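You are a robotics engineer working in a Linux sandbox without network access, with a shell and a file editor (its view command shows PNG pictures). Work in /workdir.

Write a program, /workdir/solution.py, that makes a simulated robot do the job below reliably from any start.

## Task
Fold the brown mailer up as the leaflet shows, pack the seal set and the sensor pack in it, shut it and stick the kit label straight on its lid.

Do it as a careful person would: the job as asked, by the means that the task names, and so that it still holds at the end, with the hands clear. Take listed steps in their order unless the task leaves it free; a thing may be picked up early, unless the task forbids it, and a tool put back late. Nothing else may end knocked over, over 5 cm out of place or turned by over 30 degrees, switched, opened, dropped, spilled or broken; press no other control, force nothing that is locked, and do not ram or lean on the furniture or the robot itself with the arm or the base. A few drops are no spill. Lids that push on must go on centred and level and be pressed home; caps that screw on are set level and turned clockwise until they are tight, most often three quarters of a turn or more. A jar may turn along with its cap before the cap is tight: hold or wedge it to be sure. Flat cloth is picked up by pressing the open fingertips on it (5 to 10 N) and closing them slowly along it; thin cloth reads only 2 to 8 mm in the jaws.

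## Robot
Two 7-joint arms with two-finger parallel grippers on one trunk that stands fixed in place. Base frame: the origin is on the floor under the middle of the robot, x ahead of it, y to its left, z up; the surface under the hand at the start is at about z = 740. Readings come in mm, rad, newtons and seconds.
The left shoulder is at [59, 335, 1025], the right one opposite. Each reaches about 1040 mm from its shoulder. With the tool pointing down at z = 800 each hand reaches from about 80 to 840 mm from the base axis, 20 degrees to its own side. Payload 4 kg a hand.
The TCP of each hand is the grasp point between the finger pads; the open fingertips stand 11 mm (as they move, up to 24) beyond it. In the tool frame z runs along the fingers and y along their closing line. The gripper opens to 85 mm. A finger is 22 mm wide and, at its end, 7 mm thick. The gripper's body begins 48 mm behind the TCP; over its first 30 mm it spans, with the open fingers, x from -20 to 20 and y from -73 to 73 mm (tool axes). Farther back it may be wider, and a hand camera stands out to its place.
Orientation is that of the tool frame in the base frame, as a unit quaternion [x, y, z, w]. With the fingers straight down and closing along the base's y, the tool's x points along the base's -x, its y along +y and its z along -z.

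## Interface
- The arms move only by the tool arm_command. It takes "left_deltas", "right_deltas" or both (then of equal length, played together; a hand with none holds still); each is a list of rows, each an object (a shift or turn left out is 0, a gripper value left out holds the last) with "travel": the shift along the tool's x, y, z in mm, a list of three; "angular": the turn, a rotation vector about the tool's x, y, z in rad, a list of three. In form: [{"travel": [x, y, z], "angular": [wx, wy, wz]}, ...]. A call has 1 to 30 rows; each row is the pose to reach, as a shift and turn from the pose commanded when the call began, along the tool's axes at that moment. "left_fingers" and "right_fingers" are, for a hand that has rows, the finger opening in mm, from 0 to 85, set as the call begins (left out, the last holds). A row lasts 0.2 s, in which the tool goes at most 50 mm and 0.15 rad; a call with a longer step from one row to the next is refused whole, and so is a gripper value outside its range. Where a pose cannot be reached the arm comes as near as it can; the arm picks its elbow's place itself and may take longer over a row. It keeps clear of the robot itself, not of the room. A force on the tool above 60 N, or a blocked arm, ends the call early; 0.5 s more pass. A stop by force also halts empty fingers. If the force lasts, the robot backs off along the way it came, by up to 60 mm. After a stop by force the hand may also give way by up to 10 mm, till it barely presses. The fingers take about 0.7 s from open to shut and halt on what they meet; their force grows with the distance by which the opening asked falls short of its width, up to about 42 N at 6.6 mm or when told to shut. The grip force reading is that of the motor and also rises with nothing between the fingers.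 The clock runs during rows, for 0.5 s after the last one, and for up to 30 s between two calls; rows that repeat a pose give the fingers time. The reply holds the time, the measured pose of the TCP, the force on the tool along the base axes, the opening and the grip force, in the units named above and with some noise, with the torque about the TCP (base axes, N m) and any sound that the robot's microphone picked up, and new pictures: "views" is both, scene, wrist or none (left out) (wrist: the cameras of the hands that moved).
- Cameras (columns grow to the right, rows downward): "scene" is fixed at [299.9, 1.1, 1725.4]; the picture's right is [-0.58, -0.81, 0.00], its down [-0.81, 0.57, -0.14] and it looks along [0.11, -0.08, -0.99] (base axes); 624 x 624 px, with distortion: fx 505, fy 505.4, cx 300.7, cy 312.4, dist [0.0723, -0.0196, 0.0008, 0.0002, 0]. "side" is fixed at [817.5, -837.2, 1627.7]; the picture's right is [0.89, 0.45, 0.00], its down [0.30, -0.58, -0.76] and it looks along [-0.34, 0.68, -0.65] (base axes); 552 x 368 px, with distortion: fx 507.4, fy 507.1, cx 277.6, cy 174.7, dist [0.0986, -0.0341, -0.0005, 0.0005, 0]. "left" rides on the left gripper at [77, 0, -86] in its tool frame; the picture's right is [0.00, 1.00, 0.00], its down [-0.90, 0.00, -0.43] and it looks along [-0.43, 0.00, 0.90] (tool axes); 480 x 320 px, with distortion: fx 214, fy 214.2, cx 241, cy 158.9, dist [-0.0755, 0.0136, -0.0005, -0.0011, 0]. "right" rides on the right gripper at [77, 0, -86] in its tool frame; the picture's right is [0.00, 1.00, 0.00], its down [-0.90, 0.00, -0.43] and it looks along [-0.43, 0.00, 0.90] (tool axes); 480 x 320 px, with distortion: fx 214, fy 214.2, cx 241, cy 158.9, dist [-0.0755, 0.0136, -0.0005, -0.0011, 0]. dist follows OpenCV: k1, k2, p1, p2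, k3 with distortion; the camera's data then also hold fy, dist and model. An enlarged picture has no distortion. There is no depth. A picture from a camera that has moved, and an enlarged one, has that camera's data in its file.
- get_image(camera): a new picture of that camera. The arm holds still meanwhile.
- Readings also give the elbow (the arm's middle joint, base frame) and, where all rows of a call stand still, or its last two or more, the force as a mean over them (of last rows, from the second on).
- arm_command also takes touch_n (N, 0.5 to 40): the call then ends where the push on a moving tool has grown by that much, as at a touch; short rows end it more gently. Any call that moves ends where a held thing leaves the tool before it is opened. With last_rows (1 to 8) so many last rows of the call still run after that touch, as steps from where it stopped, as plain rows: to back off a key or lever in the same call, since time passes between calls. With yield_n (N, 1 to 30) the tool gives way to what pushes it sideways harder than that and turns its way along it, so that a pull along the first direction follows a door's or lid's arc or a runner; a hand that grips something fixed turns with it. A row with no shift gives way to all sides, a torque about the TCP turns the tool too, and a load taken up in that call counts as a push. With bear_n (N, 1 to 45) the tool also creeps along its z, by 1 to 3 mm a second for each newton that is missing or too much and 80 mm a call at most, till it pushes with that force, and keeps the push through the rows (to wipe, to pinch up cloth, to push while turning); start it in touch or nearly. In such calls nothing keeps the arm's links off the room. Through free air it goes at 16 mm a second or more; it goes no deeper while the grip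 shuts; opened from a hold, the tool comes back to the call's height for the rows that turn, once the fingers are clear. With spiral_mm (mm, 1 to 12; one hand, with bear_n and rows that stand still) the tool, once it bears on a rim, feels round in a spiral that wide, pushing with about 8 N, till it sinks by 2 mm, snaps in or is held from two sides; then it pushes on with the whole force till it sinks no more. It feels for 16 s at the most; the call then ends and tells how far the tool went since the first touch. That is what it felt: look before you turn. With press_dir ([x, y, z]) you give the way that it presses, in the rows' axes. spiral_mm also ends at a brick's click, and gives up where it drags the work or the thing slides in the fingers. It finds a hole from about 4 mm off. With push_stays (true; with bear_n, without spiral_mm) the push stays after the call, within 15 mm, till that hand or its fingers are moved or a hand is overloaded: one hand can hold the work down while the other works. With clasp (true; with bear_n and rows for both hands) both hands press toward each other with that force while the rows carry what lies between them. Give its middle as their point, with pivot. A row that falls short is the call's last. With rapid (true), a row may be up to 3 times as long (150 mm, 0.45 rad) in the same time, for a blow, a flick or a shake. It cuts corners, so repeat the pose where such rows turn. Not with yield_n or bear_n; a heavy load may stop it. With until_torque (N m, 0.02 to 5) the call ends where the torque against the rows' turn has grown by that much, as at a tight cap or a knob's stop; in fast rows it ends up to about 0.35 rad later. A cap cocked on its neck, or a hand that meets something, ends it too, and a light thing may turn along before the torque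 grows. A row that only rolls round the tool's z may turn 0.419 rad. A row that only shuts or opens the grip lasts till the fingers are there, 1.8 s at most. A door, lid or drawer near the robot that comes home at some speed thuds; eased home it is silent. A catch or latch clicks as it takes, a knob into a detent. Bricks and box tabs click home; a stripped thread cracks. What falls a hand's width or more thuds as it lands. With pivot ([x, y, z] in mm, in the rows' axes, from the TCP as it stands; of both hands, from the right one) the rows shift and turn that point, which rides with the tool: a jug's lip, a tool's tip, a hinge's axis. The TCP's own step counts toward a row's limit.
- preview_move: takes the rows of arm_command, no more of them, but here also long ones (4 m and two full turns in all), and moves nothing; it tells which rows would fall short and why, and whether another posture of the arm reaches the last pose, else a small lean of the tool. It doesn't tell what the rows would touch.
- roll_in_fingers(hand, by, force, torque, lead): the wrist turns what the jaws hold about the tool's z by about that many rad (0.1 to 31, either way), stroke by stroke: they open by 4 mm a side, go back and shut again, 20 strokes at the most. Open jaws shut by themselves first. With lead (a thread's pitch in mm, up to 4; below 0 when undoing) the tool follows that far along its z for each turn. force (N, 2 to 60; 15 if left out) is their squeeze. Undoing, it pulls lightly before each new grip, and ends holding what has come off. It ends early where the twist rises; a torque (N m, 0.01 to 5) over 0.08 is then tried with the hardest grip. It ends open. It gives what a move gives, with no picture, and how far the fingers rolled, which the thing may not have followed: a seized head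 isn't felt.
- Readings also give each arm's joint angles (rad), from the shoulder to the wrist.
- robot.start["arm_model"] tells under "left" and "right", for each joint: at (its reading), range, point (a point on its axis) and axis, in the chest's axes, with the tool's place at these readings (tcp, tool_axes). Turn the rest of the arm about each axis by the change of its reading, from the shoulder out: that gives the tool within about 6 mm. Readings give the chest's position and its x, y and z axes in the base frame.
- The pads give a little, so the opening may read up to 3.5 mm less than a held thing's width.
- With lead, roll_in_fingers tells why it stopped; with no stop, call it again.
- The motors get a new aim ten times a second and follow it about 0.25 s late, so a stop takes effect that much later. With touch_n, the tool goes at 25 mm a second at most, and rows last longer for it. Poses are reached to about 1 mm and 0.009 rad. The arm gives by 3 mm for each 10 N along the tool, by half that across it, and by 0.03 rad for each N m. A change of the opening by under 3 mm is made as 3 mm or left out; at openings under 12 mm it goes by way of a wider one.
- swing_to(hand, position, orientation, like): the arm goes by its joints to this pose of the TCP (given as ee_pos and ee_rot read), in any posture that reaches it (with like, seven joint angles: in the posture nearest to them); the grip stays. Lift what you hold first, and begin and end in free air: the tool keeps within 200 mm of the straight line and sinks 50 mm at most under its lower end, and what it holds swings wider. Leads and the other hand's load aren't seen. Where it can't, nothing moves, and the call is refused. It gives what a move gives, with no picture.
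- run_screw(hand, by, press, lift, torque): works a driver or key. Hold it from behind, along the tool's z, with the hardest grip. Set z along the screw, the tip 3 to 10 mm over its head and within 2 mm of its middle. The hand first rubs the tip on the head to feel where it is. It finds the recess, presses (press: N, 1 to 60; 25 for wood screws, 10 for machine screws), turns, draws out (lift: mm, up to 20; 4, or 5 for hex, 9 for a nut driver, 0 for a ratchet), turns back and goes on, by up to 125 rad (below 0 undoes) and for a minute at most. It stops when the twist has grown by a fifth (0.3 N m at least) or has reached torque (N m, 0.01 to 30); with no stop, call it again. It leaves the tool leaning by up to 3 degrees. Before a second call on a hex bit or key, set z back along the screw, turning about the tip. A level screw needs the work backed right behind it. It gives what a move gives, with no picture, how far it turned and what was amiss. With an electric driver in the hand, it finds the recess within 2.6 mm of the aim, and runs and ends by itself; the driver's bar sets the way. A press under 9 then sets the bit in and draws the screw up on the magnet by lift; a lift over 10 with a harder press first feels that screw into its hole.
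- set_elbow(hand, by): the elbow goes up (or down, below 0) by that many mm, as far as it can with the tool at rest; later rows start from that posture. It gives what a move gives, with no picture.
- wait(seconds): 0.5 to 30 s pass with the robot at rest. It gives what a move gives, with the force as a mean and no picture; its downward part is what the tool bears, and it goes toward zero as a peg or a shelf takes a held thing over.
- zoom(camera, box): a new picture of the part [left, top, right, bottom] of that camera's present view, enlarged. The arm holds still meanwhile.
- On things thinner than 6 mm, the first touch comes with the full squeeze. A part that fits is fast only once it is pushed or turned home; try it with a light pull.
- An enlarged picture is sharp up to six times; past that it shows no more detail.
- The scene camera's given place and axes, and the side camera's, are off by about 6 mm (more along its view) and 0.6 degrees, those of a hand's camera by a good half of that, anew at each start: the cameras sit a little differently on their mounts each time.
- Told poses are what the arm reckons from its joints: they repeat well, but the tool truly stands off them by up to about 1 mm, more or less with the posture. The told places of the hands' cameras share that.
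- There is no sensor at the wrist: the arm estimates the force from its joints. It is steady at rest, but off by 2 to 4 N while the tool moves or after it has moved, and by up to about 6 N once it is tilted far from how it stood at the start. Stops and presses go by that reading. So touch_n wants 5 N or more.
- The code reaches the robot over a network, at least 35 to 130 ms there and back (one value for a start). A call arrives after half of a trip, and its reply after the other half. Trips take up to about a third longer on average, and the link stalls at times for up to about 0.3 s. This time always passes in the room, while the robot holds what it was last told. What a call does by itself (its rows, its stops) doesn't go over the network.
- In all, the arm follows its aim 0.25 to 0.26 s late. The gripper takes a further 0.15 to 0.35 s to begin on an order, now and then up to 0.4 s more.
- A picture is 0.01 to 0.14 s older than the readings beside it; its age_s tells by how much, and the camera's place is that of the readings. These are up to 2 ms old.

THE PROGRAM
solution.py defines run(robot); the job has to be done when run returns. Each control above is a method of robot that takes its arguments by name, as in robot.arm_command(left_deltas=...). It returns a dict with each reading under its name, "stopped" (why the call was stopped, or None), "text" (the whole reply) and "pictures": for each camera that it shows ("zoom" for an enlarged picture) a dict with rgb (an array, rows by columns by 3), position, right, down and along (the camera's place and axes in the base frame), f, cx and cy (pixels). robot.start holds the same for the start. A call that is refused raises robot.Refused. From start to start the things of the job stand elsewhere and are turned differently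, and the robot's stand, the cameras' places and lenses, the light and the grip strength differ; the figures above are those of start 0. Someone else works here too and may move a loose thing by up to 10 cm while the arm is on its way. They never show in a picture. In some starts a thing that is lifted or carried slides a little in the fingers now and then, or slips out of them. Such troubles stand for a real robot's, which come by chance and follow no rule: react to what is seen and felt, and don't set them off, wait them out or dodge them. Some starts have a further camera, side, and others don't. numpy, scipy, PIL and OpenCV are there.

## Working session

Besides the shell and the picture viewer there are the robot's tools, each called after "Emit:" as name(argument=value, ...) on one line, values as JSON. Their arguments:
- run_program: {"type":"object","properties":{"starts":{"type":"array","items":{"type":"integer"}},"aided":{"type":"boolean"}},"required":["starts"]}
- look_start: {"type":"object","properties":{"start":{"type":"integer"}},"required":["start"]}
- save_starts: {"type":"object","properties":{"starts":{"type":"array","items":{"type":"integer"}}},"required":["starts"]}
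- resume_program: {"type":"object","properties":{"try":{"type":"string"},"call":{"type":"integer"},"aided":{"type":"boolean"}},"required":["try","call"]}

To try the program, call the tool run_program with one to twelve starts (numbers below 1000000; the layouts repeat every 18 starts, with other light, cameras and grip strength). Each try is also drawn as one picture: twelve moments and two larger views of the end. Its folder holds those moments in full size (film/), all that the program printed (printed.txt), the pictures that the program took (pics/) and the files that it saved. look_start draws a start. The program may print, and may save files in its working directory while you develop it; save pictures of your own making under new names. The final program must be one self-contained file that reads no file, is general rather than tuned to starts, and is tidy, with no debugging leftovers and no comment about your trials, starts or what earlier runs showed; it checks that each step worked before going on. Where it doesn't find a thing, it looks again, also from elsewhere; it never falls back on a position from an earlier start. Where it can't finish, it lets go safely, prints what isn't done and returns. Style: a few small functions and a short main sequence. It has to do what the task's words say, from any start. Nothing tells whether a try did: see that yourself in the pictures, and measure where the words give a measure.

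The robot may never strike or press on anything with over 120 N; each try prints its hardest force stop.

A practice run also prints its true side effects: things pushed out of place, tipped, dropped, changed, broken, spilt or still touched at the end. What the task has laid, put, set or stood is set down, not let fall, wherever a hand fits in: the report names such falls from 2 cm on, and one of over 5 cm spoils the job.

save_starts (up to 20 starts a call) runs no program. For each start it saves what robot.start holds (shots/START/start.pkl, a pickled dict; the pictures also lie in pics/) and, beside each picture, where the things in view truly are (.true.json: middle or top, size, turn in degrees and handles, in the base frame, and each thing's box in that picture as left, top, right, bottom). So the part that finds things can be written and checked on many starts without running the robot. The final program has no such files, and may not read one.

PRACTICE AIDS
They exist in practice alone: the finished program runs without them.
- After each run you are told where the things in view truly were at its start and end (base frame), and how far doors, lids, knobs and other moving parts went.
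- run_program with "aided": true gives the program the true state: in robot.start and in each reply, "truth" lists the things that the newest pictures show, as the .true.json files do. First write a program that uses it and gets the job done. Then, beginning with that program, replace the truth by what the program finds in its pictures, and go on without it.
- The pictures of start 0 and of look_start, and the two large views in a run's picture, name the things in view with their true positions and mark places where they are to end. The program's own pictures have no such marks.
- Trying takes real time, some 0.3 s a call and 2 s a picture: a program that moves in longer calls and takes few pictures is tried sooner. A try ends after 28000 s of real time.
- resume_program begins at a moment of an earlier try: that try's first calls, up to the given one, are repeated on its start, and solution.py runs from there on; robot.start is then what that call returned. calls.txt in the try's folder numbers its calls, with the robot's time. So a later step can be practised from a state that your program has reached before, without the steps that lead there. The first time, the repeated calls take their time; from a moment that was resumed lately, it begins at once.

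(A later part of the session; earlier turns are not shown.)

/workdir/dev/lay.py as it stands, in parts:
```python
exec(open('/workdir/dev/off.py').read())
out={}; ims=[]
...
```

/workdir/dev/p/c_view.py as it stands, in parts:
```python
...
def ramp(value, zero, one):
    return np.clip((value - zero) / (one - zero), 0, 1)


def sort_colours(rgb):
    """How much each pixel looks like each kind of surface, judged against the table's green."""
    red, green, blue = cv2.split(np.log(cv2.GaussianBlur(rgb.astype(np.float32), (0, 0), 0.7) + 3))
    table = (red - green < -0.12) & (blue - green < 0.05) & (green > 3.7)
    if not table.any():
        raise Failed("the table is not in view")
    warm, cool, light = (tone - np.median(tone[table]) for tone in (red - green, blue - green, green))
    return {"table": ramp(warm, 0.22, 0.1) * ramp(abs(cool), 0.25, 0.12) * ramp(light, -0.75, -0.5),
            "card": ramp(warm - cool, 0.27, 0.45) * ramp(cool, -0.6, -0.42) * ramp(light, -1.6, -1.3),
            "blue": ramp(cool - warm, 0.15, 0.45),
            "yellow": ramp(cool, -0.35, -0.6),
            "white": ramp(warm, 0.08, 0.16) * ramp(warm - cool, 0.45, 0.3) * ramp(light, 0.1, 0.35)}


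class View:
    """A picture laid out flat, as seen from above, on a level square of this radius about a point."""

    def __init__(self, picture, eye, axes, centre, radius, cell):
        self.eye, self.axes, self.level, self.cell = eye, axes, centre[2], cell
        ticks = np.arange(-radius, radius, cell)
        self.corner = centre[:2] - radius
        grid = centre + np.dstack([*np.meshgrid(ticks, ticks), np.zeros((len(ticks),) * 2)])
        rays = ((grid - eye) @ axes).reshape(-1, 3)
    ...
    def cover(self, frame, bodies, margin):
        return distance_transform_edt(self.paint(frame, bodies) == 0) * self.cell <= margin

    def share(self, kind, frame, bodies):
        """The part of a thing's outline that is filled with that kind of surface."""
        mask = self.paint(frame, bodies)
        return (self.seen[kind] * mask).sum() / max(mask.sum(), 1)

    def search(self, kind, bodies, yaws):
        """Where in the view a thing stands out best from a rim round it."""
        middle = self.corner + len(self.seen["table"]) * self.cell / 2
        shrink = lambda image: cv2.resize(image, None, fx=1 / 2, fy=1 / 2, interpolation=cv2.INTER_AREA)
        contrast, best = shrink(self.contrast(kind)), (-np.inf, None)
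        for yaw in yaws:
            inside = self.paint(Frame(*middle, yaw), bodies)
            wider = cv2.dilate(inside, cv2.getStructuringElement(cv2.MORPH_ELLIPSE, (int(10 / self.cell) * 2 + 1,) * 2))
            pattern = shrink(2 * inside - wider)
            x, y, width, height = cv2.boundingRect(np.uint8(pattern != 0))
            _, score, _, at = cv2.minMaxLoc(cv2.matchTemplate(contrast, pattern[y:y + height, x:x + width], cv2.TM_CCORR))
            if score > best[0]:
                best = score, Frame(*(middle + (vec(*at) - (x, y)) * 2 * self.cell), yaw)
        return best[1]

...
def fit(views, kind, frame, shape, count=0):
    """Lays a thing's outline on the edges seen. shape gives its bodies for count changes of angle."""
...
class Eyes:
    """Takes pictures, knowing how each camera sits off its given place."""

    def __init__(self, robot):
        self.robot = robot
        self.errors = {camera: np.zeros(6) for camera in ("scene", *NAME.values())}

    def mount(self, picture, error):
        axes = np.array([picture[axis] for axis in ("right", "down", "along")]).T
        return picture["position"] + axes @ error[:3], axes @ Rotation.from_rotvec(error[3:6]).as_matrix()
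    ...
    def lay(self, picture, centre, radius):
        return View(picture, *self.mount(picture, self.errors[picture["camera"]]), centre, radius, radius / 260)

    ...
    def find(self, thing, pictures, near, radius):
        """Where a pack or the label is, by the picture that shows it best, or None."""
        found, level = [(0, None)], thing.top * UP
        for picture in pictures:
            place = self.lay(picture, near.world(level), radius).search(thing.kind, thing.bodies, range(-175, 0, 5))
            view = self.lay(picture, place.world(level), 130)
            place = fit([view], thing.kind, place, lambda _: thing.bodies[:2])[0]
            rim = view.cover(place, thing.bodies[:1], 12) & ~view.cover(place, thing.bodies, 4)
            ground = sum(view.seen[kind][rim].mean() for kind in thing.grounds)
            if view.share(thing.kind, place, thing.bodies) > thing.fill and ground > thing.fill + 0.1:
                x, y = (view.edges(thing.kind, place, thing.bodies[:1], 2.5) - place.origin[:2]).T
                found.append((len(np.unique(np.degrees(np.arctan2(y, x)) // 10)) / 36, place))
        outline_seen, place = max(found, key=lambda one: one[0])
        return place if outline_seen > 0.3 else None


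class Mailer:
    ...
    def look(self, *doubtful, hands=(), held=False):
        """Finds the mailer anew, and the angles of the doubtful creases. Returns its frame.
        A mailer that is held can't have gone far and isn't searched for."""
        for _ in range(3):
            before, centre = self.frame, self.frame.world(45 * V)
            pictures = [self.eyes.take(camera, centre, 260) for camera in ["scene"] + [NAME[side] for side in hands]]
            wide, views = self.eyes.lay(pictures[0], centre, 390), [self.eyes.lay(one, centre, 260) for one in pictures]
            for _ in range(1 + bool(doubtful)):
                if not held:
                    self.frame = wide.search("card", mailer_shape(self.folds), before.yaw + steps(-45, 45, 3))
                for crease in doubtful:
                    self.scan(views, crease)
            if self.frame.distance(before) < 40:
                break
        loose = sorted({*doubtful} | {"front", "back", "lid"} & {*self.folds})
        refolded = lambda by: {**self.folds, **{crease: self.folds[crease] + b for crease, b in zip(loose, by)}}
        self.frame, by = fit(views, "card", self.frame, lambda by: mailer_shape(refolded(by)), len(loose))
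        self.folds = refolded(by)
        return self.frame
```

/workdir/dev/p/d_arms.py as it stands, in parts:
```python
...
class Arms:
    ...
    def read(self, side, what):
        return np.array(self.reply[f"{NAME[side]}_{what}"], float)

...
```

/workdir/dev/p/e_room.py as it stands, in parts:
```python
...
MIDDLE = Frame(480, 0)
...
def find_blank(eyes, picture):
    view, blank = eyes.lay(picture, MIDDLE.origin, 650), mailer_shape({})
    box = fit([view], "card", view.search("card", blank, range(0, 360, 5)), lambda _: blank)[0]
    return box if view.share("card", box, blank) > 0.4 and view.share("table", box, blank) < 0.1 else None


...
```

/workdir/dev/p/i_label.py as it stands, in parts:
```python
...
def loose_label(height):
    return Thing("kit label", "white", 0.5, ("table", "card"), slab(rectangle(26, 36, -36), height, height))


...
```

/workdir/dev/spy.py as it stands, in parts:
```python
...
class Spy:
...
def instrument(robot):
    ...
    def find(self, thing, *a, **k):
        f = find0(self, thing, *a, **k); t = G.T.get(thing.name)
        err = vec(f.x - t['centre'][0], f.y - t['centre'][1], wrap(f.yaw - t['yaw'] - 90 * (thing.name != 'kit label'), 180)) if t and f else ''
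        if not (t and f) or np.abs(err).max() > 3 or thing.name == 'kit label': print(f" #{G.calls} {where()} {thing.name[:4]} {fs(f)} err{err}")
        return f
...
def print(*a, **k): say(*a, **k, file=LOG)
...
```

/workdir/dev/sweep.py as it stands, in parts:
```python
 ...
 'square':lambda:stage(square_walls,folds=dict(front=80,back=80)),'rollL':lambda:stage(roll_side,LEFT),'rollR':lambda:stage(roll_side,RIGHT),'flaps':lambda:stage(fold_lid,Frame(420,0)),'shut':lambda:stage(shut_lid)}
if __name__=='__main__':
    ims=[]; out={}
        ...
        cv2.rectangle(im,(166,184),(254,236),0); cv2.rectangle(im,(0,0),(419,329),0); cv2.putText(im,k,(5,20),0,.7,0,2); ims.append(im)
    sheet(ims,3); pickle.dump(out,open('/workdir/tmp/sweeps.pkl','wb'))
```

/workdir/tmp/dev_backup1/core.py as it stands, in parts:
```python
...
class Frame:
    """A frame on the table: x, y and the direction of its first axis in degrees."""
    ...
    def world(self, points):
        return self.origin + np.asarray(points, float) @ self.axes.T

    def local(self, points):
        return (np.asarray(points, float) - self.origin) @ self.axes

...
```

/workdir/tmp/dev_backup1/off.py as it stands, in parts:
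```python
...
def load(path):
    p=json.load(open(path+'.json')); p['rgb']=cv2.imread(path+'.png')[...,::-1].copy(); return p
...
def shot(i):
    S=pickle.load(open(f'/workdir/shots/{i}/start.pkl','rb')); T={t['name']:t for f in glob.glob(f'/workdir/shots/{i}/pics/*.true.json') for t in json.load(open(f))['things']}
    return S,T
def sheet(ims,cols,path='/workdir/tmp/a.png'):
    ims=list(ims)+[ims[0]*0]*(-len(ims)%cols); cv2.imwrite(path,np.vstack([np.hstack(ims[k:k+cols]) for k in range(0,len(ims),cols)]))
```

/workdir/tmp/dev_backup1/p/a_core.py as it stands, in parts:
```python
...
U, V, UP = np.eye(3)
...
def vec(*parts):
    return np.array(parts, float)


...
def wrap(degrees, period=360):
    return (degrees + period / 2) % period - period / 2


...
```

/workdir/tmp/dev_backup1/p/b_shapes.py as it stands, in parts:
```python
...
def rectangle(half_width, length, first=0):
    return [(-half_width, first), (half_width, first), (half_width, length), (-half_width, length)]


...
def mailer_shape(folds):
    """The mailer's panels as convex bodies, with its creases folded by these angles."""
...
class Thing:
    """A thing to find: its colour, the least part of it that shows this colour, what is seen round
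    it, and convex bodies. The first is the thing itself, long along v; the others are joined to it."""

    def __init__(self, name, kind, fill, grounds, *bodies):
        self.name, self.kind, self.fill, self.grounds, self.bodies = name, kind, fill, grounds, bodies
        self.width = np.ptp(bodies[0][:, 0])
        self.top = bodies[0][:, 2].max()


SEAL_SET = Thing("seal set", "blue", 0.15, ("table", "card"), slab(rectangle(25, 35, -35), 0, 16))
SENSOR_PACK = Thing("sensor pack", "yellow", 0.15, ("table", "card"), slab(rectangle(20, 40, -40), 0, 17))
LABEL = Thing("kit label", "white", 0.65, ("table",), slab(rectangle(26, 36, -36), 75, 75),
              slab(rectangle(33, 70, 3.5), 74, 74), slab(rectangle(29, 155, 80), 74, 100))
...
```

View /workdir/tmp/a.png

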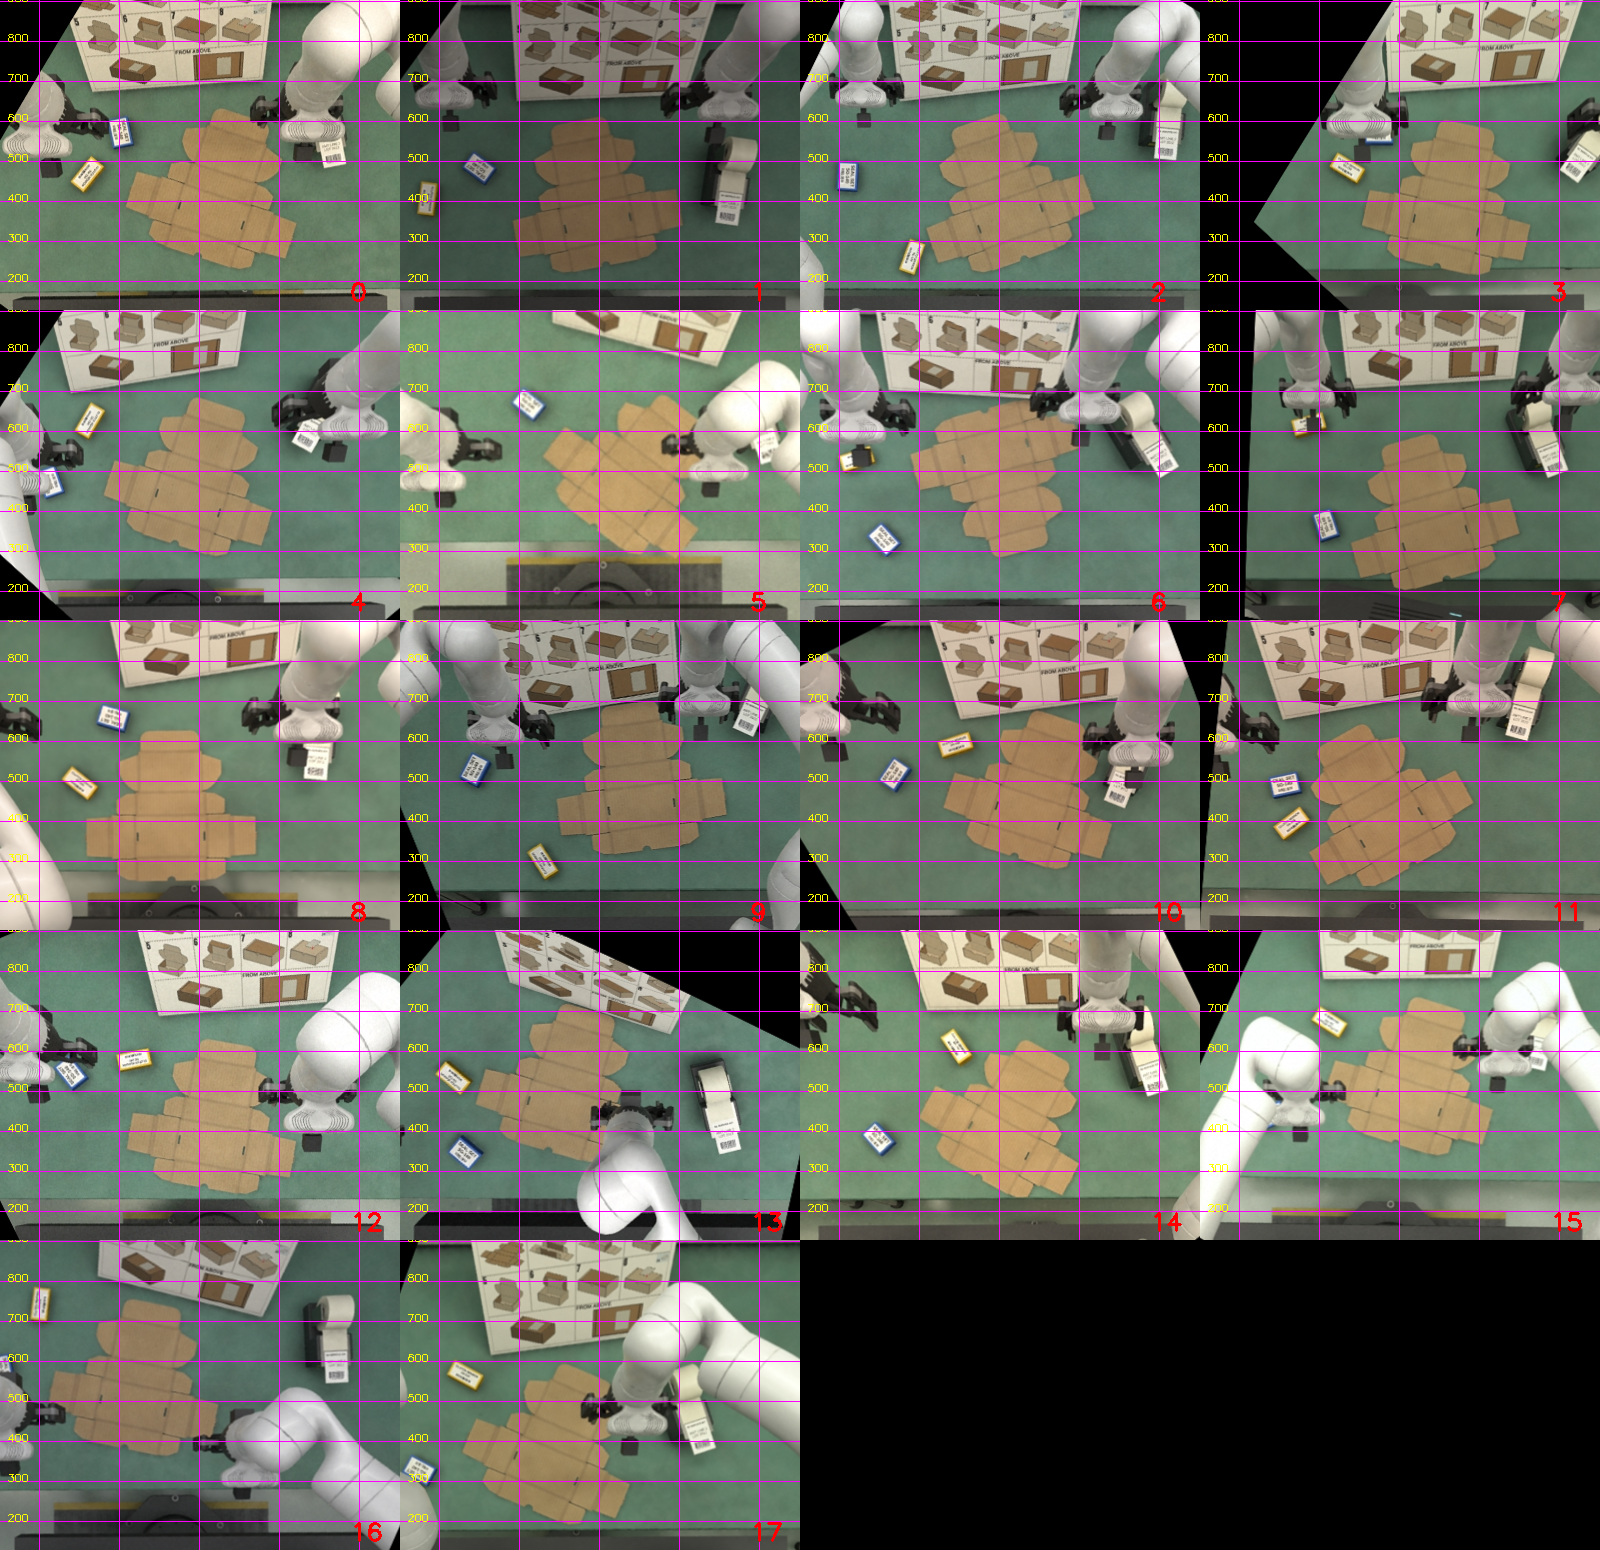

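```bash
cd /workdir/dev; cat > feas.py <<'E'
exec(open('/workdir/dev/off.py').read())
LEAF=[(268,672,-158,707),(208,652,-180,660),(270,650,-200,702),(35,672,-395,685),(320,697,-100,765),(118,852,-300,760),(288,702,-150,677),(138,707,-300,722),(188,732,-225,815),(250,657,-188,707),(100,655,-325,715),(292,652,-130,722),(105,690,-325,715),(225,772,-188,647),(180,702,-250,707),(195,785,-230,785),(255,807,-158,712),(275,615,-155,672)]
EDGE=[175,175,175,230,230,320,175,230,275,230,175,230,230,230,230,275,275,175]
def label(i):
    t=shot(i)[1]['kit label']; return Frame(*t['centre'][:2],t['yaw'])
def sd(Q,lo,hi):
    d=np.maximum(vec(*lo)-Q,Q-vec(*hi)); return (np.linalg.norm(np.maximum(d,0),axis=1)+np.minimum(d.max(1),0)).min()
def gaps(i,L,box,P,W):
    Q=box.world(P); q=L.local(Q)
    disp=min(sd(q,(-42,3,-50),(42,167,78)),sd(q,(-35,75,-50),(35,160,114)),sd(q,(-26,-36,70),(26,36,76)))
    y0,x0,y1,x1=LEAF[i]; F=Frame((x0+x1)/2,(y0+y1)/2,np.degrees(np.arctan2(y1-y0,x1-x0))); q=F.local(Q)
    leaf=np.maximum(np.maximum((0.5*q[:,2]-q[:,1])*.89,abs(q[:,0])-218),q[:,2]-265).min()
    d=np.concatenate([np.linalg.norm(box.world(w)-(59,-335*k,1025),axis=1) for k,w in W.items() if len(w)])
    return disp,leaf,d.min()-250,733-d.max()
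def thin(P):
    k=np.round(P[:,:2]/10).astype(int); o=np.argsort(P[:,2]); _,j=np.unique(k[o],axis=0,return_index=True); return P[o][j]
if __name__=='__main__':
    SW=pickle.load(open('/workdir/tmp/sweeps.pkl','rb')); SW={k:(thin(P),W) for k,(P,W) in SW.items()}
    xs=np.arange(300,561,10); ys=np.arange(200,-161,-10); rows=[]
    for i in map(int,sys.argv[1:] or range(18)):
        L=label(i); ims=[]
        for k,(P,W) in SW.items():
            g=np.array([[gaps(i,L,Frame(x,y),P,W) for y in ys] for x in xs[::-1]]); m=g.min(2); c=g.argmin(2)
            im=np.array([(0,140,255),(200,200,200),(255,120,120),(255,0,200)],np.uint8)[c]; im[m>5]=(0,200,200); im[m>15]=(0,160,0)
            im=cv2.resize(im,None,fx=4,fy=4,interpolation=0)
            for y in (100,0,-100): cv2.line(im,(int((200-y)*.4+2),0),(int((200-y)*.4+2),200),0)
            for x in (400,500): cv2.line(im,(0,int((560-x)*.4+2)),(200,int((560-x)*.4+2)),0)
            cv2.putText(im,f'{i} {k}',(2,12),0,.45,(255,255,255),1); cv2.rectangle(im,(0,0),(147,107),(255,255,255)); ims.append(im)
        rows+=ims
    sheet(rows,len(SW))
E
time python3 feas.py 0 1 2 3 4 5 8 10 11 12 13 16 17
```

```text
real	0m58.934s
user	0m53.565s
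sys	0m0.271s
```

View /workdir/tmp/a.png

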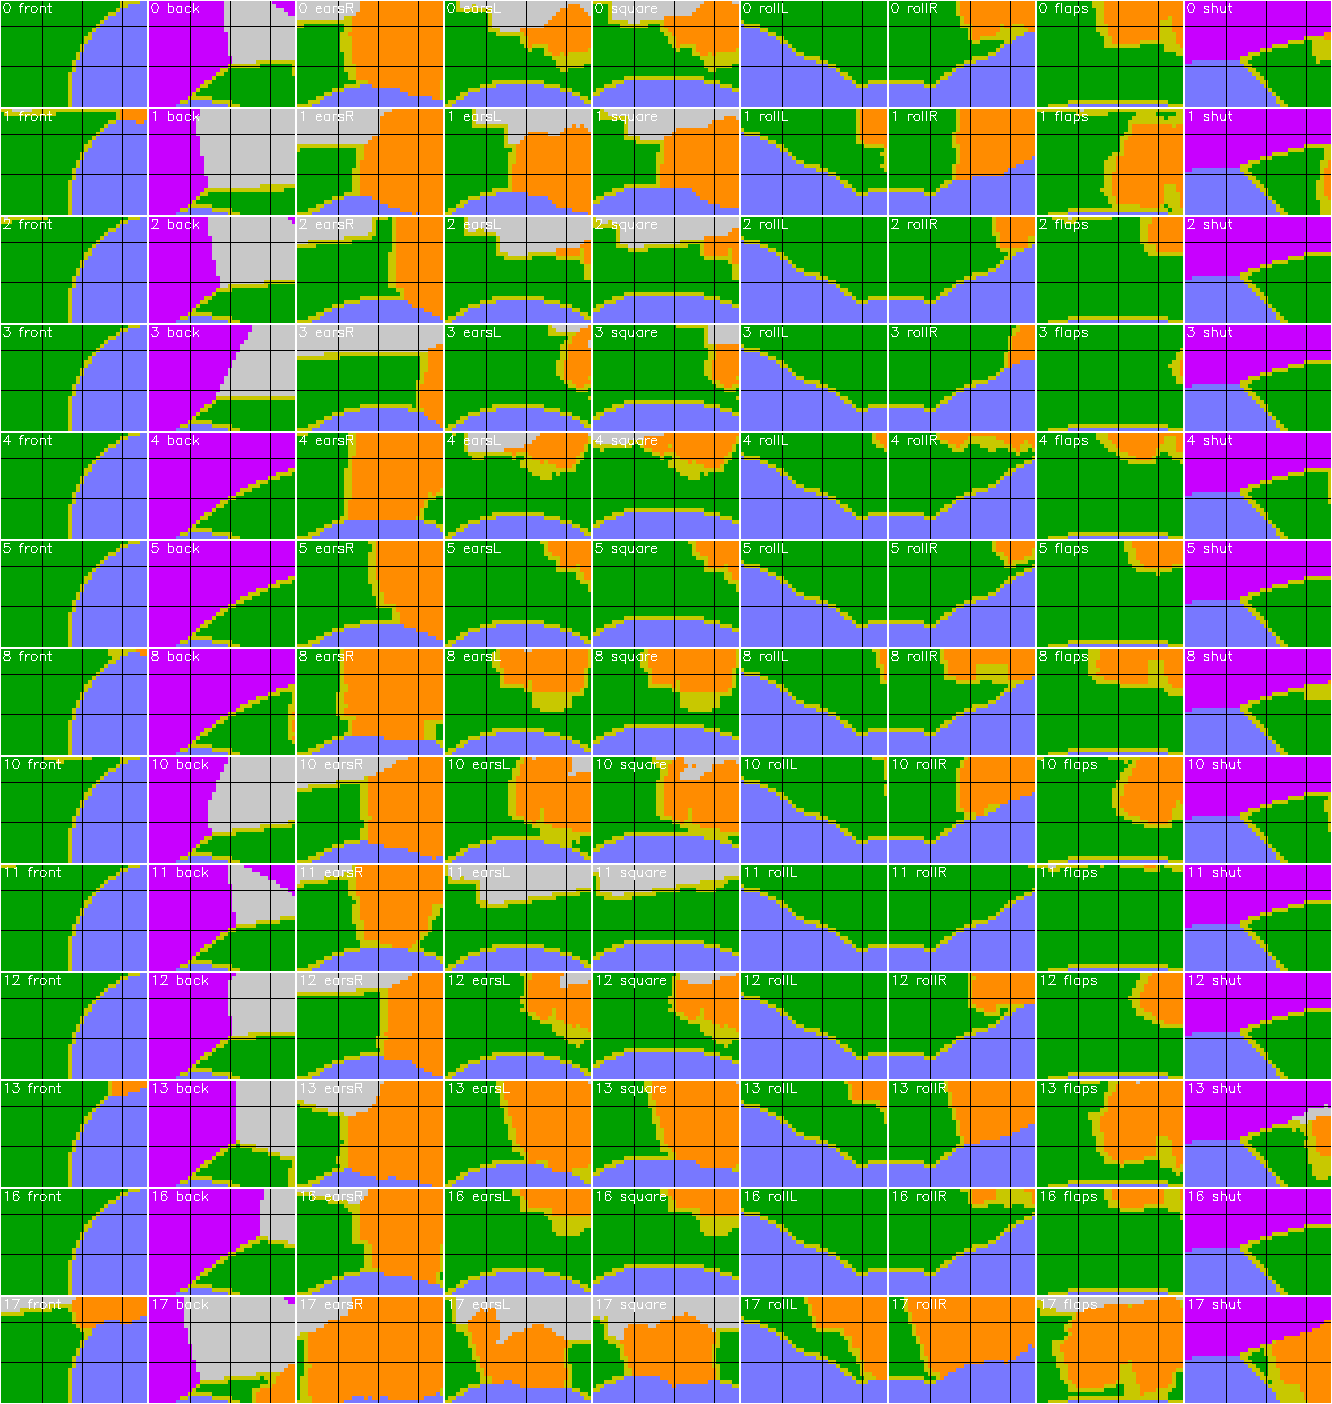

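```bash
cd /workdir/runs; python3 - <<'P'
import re,pickle
S=pickle.load(open('/workdir/shots/0/start.pkl','rb')); print(S['arm_model']['left']['range'])
last={}
for l in open('056_start3/joints.txt'):
    h=l.split(); 
    for m in re.finditer(r'([lr]) \[(.*?)\] ((?:-?\d\.\d\d ){7})',l):
        q=[float(x) for x in m[3].split()]
        if m[1] in last and max(abs(a-b) for a,b in zip(q,last[m[1]]))>0.25 and (abs(q[5])<0.35 or q[5]*last[m[1]][5]<0 or abs(q[4])>1.3 or abs(q[6])>2.2): print(h[0],h[1],m[1],m[2],m[3])
        last[m[1]]=q
P
cat ../dev/kin.py
```

```text
[[-3.05433, 3.05433], [-2.19911, 2.19911], [-3.05433, 3.05433], [0.03491, 2.53073], [-3.05433, 3.05433], [-2.04204, 2.04204], [-3.05433, 3.05433]]
65 drag:584 r  369. -217.  795. 0.13 0.50 -0.13 2.28 -0.20 0.31 -0.19 
78 lift_edge:684 r 308. -27. 769. 1.23 0.64 0.36 2.13 -0.30 0.34 -2.25 
83 fold_front:704 r 285. -59. 769. 0.66 0.80 -0.69 2.53 -1.11 -0.89 -1.56 
85 fold_front:706 r 310. -60. 862. 0.54 0.38 -0.66 2.42 -1.61 -0.54 -0.93 
86 withdraw:676 r 311. -61. 971. -0.22 0.17 -1.39 2.22 -2.33 -0.70 -0.13 
87 park:472 r  414. -275.  962. -0.93 1.24 -1.99 1.92 -2.19 -1.50 2.00 
89 park:474 r  414. -276.  962. -0.32 0.25 -0.21 1.94 -0.35 1.03 0.30 
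155 fold_ear:755 r 451. -79. 769. -0.68 1.40 -1.10 2.19 -0.87 -0.22 1.26 
156 fold_ear:756 r  415. -199.  876. -0.65 0.70 -0.51 2.10 -0.78 0.79 0.88 
175 fold_ear:755 l 451.  78. 768. -0.66 1.38 -1.07 2.17 -0.91 -0.17 1.31 
176 fold_ear:756 l 418. 199. 876. -0.64 0.71 -0.50 2.08 -0.77 0.81 0.88 
194 square_walls:778 l 321.  84. 800. -0.30 0.83 -0.63 2.31 -1.05 0.31 0.82 
212 lift_edge:684 l 395. 198. 769. 0.14 0.62 -0.15 2.18 -0.16 0.32 -0.09 
218 curl_side:838 l 392. 150. 796. 0.14 0.55 -0.34 2.44 -0.31 -0.21 -0.03 
220 curl_side:839 l 391.  78. 845. 1.56 0.69 0.95 2.01 -0.31 0.62 -0.51 
229 lock_side:873 l 394.  66. 799. 1.23 0.62 0.58 2.15 -0.48 0.26 -0.30 
232 lock_side:876 l 409.  82. 793. 1.28 0.66 0.54 2.31 -0.53 -0.11 -0.33 
244 lock_side:878 l 408.  88. 891. 1.44 0.37 0.87 2.27 -0.49 0.23 -0.17 
245 lean_lid_back:885 l 404.  65. 889. 1.42 0.37 0.68 2.40 -0.56 -0.14 -0.19 
246 park:472 l 420. 269. 963. 0.19 0.26 0.40 1.94 -0.51 1.10 0.48 
262 lift_edge:684 r  388. -198.  768. 0.15 0.61 -0.15 2.21 -0.17 0.29 -0.13 
268 curl_side:838 r  388. -150.  796. 0.17 0.54 -0.33 2.46 -0.32 -0.23 -0.07 
270 curl_side:839 r 389. -79. 846. 1.58 0.70 0.98 2.01 -0.34 0.64 -0.52 
278 lock_side:872 r  394. -218.  819. -0.10 0.47 -0.27 2.27 -0.41 0.33 0.24 
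279 lock_side:873 r 393. -65. 799. 1.27 0.63 0.63 2.15 -0.56 0.28 -0.27 
282 lock_side:876 r 422. -82. 790. 1.37 0.78 0.53 2.37 -0.67 -0.38 -0.39 
290 lock_side:878 r 404. -88. 892. 1.51 0.39 0.95 2.26 -0.54 0.26 -0.15 
291 lean_lid_back:885 r 402. -65. 890. 1.50 0.39 0.76 2.39 -0.62 -0.10 -0.18 
292 park:472 r  412. -269.  963. 0.35 0.24 0.58 1.98 -0.54 1.10 0.49 
305 pick:604 l 529. 301. 840. 0.20 0.48 0.15 2.24 0.36 -0.06 -0.46 
312 pack_in:928 l 403.   7. 829. 1.10 0.68 -0.01 1.86 -2.30 -0.79 1.46 
316 park:472 l 421. 267. 963. -0.93 0.49 -1.14 1.89 -3.02 -0.98 2.94 
317 park:474 l 423. 267. 963. -0.29 0.27 -0.20 1.91 -0.35 1.03 0.30 
336 pick:604 l 528. 391. 840. -0.33 0.49 -0.18 2.21 0.17 -0.04 0.02 
346 pack_in:932 l 383.  -2. 863. 0.87 0.43 -0.10 2.26 -1.38 -0.28 0.43 
347 park:472 l 421. 267. 964. -1.02 0.77 -1.52 1.89 -2.63 -1.09 2.52 
350 let_go:1109 l  421.  267. 1093. -1.05 0.73 -1.78 1.59 -2.69 -1.47 2.46 
import pickle, numpy as np, sys
sys.path.insert(0,'/workdir/dev')
from core import *
from scipy.optimize import least_squares
S=pickle.load(open('/workdir/shots/15/start.pkl','rb'))
CH=np.array([0,0,1025.])
def fk(side,q):
    m=S['arm_model'][NAME[side]]; R=np.eye(3); t=np.zeros(3); pts=[]
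    for a,p,d in zip(m['axis'],m['point'],np.array(q)-m['at']):
        p=np.array(p); pts.append(R@p+t+CH); r=Rotation.from_rotvec(unit(a)*d).as_matrix()
        t=R@(p-r@p)+t; R=R@r
    return R@m['tcp']+t+CH, R@np.array(m['tool_axes']).T, pts
def ik(side,pose,q0=(0,0.4,0,1.7,0,1.1,0),w=(.3,.1,1,0,0,0,0)):
    q0=np.array(q0,float)
    def f(q):
        p,R,_=fk(side,q); return np.r_[p-pose[0],300*Rotation.from_matrix(R.T@pose[1]).as_rotvec(),np.array(w)*(q-q0)]
    r=least_squares(f,q0); return r.x, np.linalg.norm(r.fun[:6])
def follow(side,poses,q=(0,0.4,0,1.7,0,1.1,0)):
    for p in poses: q,e=ik(side,p,q,w=(1,1,1,1,1,1,1))
    return q,e
if __name__=='__main__':
    np.set_printoptions(precision=2,suppress=True)
    box=Frame(420,0,-90)
    for side in (LEFT,RIGHT):
        for h in (90,-90,0):
            for out in (30,45,60,75):
                ps=[box.pose(vec(side*55,41,118),attitude(side,h*k,out*k,-10*k)) for k in (0,.25,.5,.75,1)]
                print(side,h,out,*follow(side,ps),ik(side,ps[-1],follow(side,ps)[0]*[1,1,0,1,1,1,1])[0])
```

```bash
cd /workdir/runs/056_start3; ls pics | grep png | tail -22 | tr '\n' ' '; python3 - <<'P'
exec(open('/workdir/dev/off.py').read())
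e=Eyes(None); e.errors=pickle.load(open(sorted(glob.glob('st3*.pkl'))[0],'rb'))[0]
fs=sorted(glob.glob('pics/*_left.png'))[-5:-1]; ims=[]
for f in fs:
    p=load(f[:-4]); p['camera']='left'
    thing=SENSOR_PACK
    place=e.lay(p,MIDDLE.world(17*UP),650).search(thing.kind,thing.bodies,range(-175,0,5))
    view=e.lay(p,place.world(17*UP),130); place=fit([view],thing.kind,place,lambda _:thing.bodies[:2])[0]
    rim=view.cover(place,thing.bodies[:1],12)&~view.cover(place,thing.bodies,4)
    print(f,place.x,place.y,place.yaw,view.share(thing.kind,place,thing.bodies),sum(view.seen[k][rim].mean() for k in thing.grounds),e.find(thing,[p],MIDDLE,650))
    ims.append(p['rgb'][...,::-1])
sheet(ims,2)
P
```

```text
316_right.png 339_zoom.png 340_left.png 341_right.png 343_scene.png 344_left.png 345_zoom.png 347_left.png 352_zoom.png 360_zoom.png 362_left.png 366_scene.png 367_left.png 369_scene.png 370_left.png 372_scene.png 373_left.png 375_scene.png 376_left.png 377_zoom.png 379_left.png 384_zoom.png pics/367_left.png 420.0 15.0 -90.0 0.0 0.93744946 None
pics/370_left.png 695.0 -10.0 -175.0 0.0 0.54147553 None
pics/373_left.png 215.0 -95.0 -5.0 0.0 0.45382473 None
pics/376_left.png 539.6542487362502 390.9289827970614 -90.20584348933318 0.22680536 0.9999755 <__main__.Frame object at 0x7f260e3944b0>
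```

View /workdir/tmp/a.png

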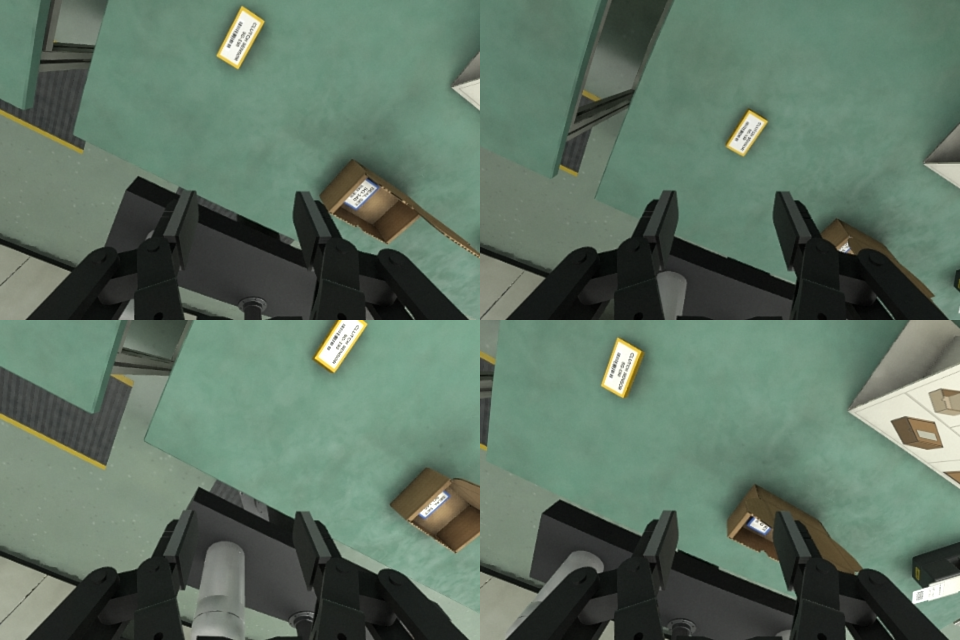

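```bash
cd /workdir/dev; cp -r p ../tmp/p_backup2; python3 - <<'P'
s=open('p/c_view.py').read()
s=s.replace('''        contrast, best = shrink(self.contrast(kind)), (-np.inf, None)
''','''        near = distance_transform_edt(self.seen[kind] < 0.5) * self.cell < 30
        contrast, best = shrink(near * (self.contrast(kind) + (kind != "card") * self.seen[kind])), (-np.inf, None)
''')
open('p/c_view.py','w').write(s)
P
cat > /tmp/t.py <<'P'
exec(open('/workdir/dev/off.py').read())
os.chdir('/workdir/runs/056_start3')
e=Eyes(None); e.errors=pickle.load(open(sorted(glob.glob('st3*.pkl'))[0],'rb'))[0]
for f in sorted(glob.glob('pics/*_left.png'))[-6:]:
    p=load(f[:-4]); p['camera']='left'
    print(f,[ (lambda q: q and vec(q.x,q.y,q.yaw))(e.find(t,[p],MIDDLE,650)) for t in (SEAL_SET,SENSOR_PACK)])
e=Eyes(None); bad=0;n=0
for i in range(36):
    S,T=shot(i); pics=[dict(p,camera=k) for k,p in S['pictures'].items() if k!='side']
    for t in (SEAL_SET,SENSOR_PACK,LABEL):
        q=e.find(t,pics,MIDDLE,650); tr=T.get(t.name); n+=1
        if q is None: print(i,t.name,'none',end='; ')
        elif tr is None or np.hypot(q.x-tr['centre'][0],q.y-tr['centre'][1])>25: print(i,t.name,'WRONG',vec(q.x,q.y,q.yaw),tr and tr['centre'])
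P
time python3 /tmp/t.py
```

```text
pics/362_left.png [array([420.3,  28.2, -92.1]), None]
pics/367_left.png [None, None]
pics/370_left.png [None, None]
pics/373_left.png [None, array([539.8, 389.6, -90.6])]
pics/376_left.png [None, array([539.6, 390.8, -90.5])]
pics/379_left.png [None, None]
0 kit label none; 2 sensor pack none; 2 kit label none; 3 kit label none; 4 kit label none; 5 kit label none; 9 kit label none; 10 kit label none; 12 kit label none; 15 kit label none; 22 kit label none; 23 sensor pack none; 24 kit label none; 27 kit label none; 33 kit label none; 
real	1m12.766s
user	1m5.726s
sys	0m4.714s
```

```bash
cd /workdir/runs/056_start3; python3 - <<'P'
exec(open('/workdir/dev/off.py').read())
e=Eyes(None); e.errors=pickle.load(open(sorted(glob.glob('st3*.pkl'))[0],'rb'))[0]
ims=[]
for f in ('367','370','379'):
    p=load(f'pics/{f}_left'); p['camera']='left'
    thing=SENSOR_PACK
    v=e.lay(p,MIDDLE.world(17*UP),650); place=v.search(thing.kind,thing.bodies,range(-175,0,5))
    view=e.lay(p,place.world(17*UP),130); place=fit([view],thing.kind,place,lambda _:thing.bodies[:2])[0]
    rim=view.cover(place,thing.bodies[:1],12)&~view.cover(place,thing.bodies,4)
    print(f,place.x,place.y,place.yaw,view.share(thing.kind,place,thing.bodies),sum(view.seen[k][rim].mean() for k in thing.grounds))
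    c=sort_colours(p['rgb']); im=np.uint8(255*np.dstack([c['white'],c['yellow'],c['card']]))
    ims+=[p['rgb'][...,::-1],im]
    h=p['rgb'].astype(float)
sheet(ims,2)
P
```

```text
367 538.9767586315756 391.0537785667958 -91.14093935549887 0.120427065 0.96654063
370 538.4914153118904 385.67263859804166 -90.74724000059152 0.05889946 0.97204363
379 539.2706008911667 383.5047163555213 -90.46052832213188 0.15575232 0.8818721
```

View /workdir/tmp/a.png

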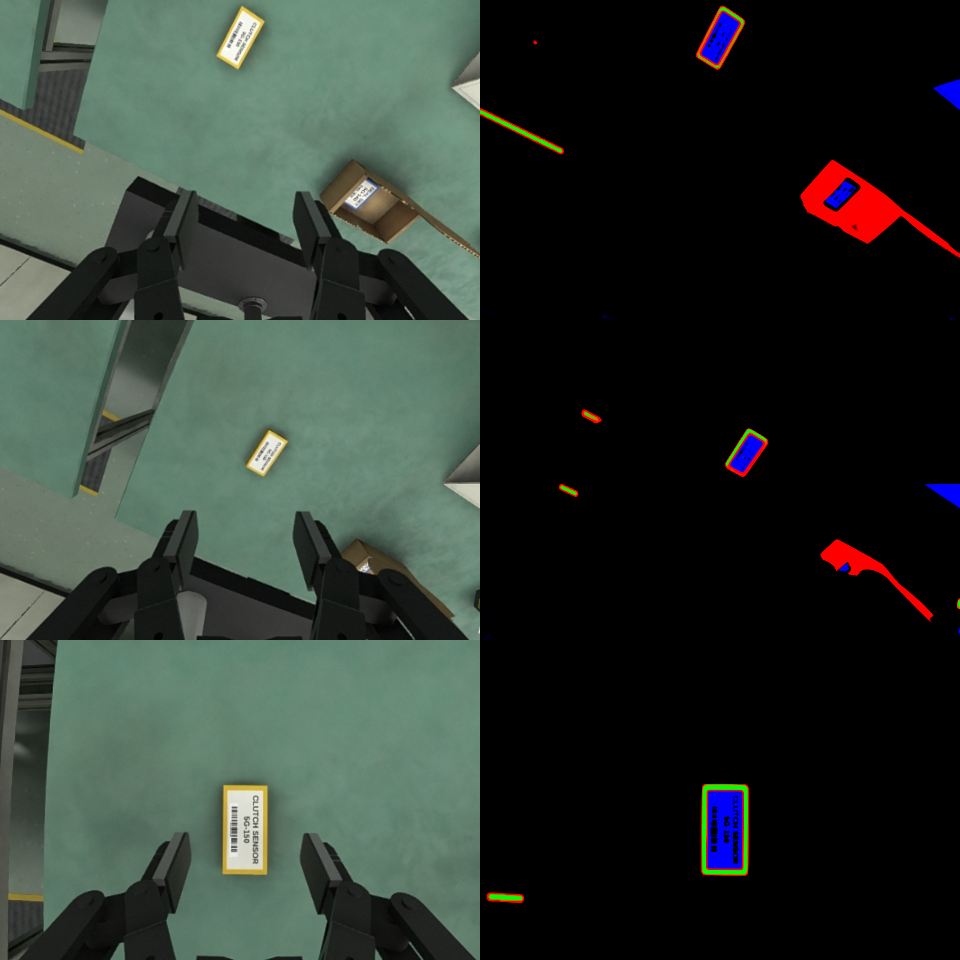

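```bash
cd /workdir/dev; python3 - <<'P'
s=open('p/c_view.py').read()
a=s.index('    return {"table": ramp(warm'); b=s.index('class View')
s=s[:a]+'''    blue, yellow, pale = ramp(cool - warm, 0.15, 0.45), ramp(cool, -0.35, -0.6), ramp(light, 0.15, 0.3)
    return {"table": ramp(warm, 0.22, 0.1) * ramp(abs(cool), 0.25, 0.12) * ramp(light, -0.75, -0.5),
            "card": ramp(warm - cool, 0.27, 0.45) * ramp(cool, -0.6, -0.42) * ramp(light, -1.6, -1.3) * ramp(light, 0.4, 0.25),
            "white": ramp(warm, 0.08, 0.16) * ramp(warm - cool, 0.45, 0.3) * ramp(light, 0.1, 0.35),
            "pack": np.max([blue, yellow, pale * ramp(warm, 0.08, 0.16)], 0), "blue": blue, "yellow": yellow}


'''+s[b:]
s=s.replace('''    def search(self, kind, bodies, yaws):
        """Where in the view a thing stands out best from a rim round it."""''','''    def search(self, kind, mark, bodies, yaws):
        """Where in the view, close to its mark's colour, a thing stands out best from a rim round it."""''')
s=s.replace('''        near = distance_transform_edt(self.seen[kind] < 0.5) * self.cell < 30
        contrast, best = shrink(near * (self.contrast(kind) + (kind != "card") * self.seen[kind])), (-np.inf, None)
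''','''        near = distance_transform_edt(self.seen[mark] < 0.5) * self.cell < 30
        contrast, best = shrink(near * (self.contrast(kind) + (kind != mark) * self.seen[mark])), (-np.inf, None)
''')
s=s.replace('''radius).search(thing.kind, thing.bodies, range(-175, 0, 5))''','''radius).search(thing.kind, thing.mark, thing.bodies, range(-175, 0, 5))''')
s=s.replace('''            if view.share(thing.kind, place, thing.bodies) > thing.fill and ground > thing.fill + 0.1:''','''            filled, marked = (view.share(kind, place, thing.bodies) for kind in (thing.kind, thing.mark))
            if filled > thing.fill and marked > 0.03 and ground > thing.fill + 0.1:''')
s=s.replace('wide.search("card", ','wide.search("card", "card", ')
open('p/c_view.py','w').write(s)
s=open('p/b_shapes.py').read()
s=s.replace('''    """A thing to find: its colour, the least part of it that shows this colour, what is seen round
    it, and convex bodies. The first is the thing itself, long along v; the others are joined to it."""

    def __init__(self, name, kind, fill, grounds, *bodies):
        self.name, self.kind, self.fill, self.grounds, self.bodies = name, kind, fill, grounds, bodies''','''    """A thing to find: its kind of surface, the least part of it that shows as such, the colour that
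    marks it, what is seen round it, and convex bodies. The first is the thing itself, long along v;
    the others are joined to it."""

    def __init__(self, name, kind, fill, mark, grounds, *bodies):
        self.name, self.kind, self.fill, self.mark, self.grounds, self.bodies = name, kind, fill, mark, grounds, bodies''')
s=s.replace('"blue", 0.15, (','"pack", 0.35, "blue", (').replace('"yellow", 0.15, (','"pack", 0.35, "yellow", (').replace('"white", 0.65, (','"white", 0.65, "white", (')
open('p/b_shapes.py','w').write(s)
s=open('p/i_label.py').read(); s=s.replace('"white", 0.5, (','"white", 0.5, "white", ('); open('p/i_label.py','w').write(s)
s=open('p/e_room.py').read(); s=s.replace('view.search("card", blank','view.search("card", "card", blank'); open('p/e_room.py','w').write(s)
P
cat > /tmp/t.py <<'P'
exec(open('/workdir/dev/off.py').read())
os.chdir('/workdir/runs/056_start3')
e=Eyes(None); e.errors=pickle.load(open(sorted(glob.glob('st3*.pkl'))[0],'rb'))[0]
for f in sorted(glob.glob('pics/*_left.png'))[-8:]+sorted(glob.glob('pics/*_zoom.png'))[-3:]:
    p=load(f[:-4]); p['camera']='left' if 'left' in f else 'scene'
    print(f,[ (lambda q: q and vec(q.x,q.y,q.yaw))(e.find(t,[p],MIDDLE,650)) for t in (SEAL_SET,SENSOR_PACK)])
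e=Eyes(None); L=[]
for i in range(36):
    S,T=shot(i); pics=[dict(p,camera=k) for k,p in S['pictures'].items() if k!='side']
    for t in (SEAL_SET,SENSOR_PACK):
      for p in pics:
        q=e.find(t,[p],MIDDLE,650); tr=T.get(t.name)
        if q is None: print(f"{i}{t.name[2]}{p['camera'][0]}",end=' ') if p['camera']!='right' else 0
        elif tr is None or np.hypot(q.x-tr['centre'][0],q.y-tr['centre'][1])>25: print('\n',i,t.name,p['camera'],'WRONG',vec(q.x,q.y,q.yaw),tr and tr['centre'])
        elif p['camera']=='left': L.append((q.x-tr['centre'][0],q.y-tr['centre'][1],wrap(q.yaw-tr['yaw']-90,180)))
    v=e.lay(pics[0],MIDDLE.origin,650); b=find_blank(e,pics[0])
    if b is None or v.share('card',b,mailer_shape({}))<0.75: print('\n',i,'blank',b and v.share('card',b,mailer_shape({})))
print(np.abs(L).mean(0),np.abs(L).max(0),len(L))
P
time python3 /tmp/t.py
```

```text
pics/344_left.png [array([538.7, 301. , -89. ]), array([539.3, 389.6, -89.8])]
pics/347_left.png [array([538.9, 301.5, -90.2]), None]
pics/362_left.png [array([420.3,  28.2, -92.1]), None]
pics/367_left.png [None, array([539.5, 389.3, -89.6])]
pics/370_left.png [None, array([539.6, 391.2, -91.7])]
pics/373_left.png [None, array([539.9, 390.8, -90.2])]
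pics/376_left.png [None, array([540.2, 389.8, -90.3])]
pics/379_left.png [None, array([539.1, 390.9, -90.6])]
pics/360_zoom.png [array([420.3,  25.8, -92.1]), None]
pics/377_zoom.png [array([420.3,  25.8, -92. ]), None]
pics/384_zoom.png [array([420.3,  25.8, -92.2]), None]
2nl 3as 5ns 7al 15as 
 16 sensor pack right WRONG [707.3 387.1 -39.1] [738.0, 392.0, 748.0]
17al 20nl 24al 24nl 
 29 blank 0.6711278
31ns 32al 34nl [2.6 2.6 0.8] [ 7.3 10.2  4.5] 64
real	1m0.865s
user	0m56.361s
sys	0m2.697s
```

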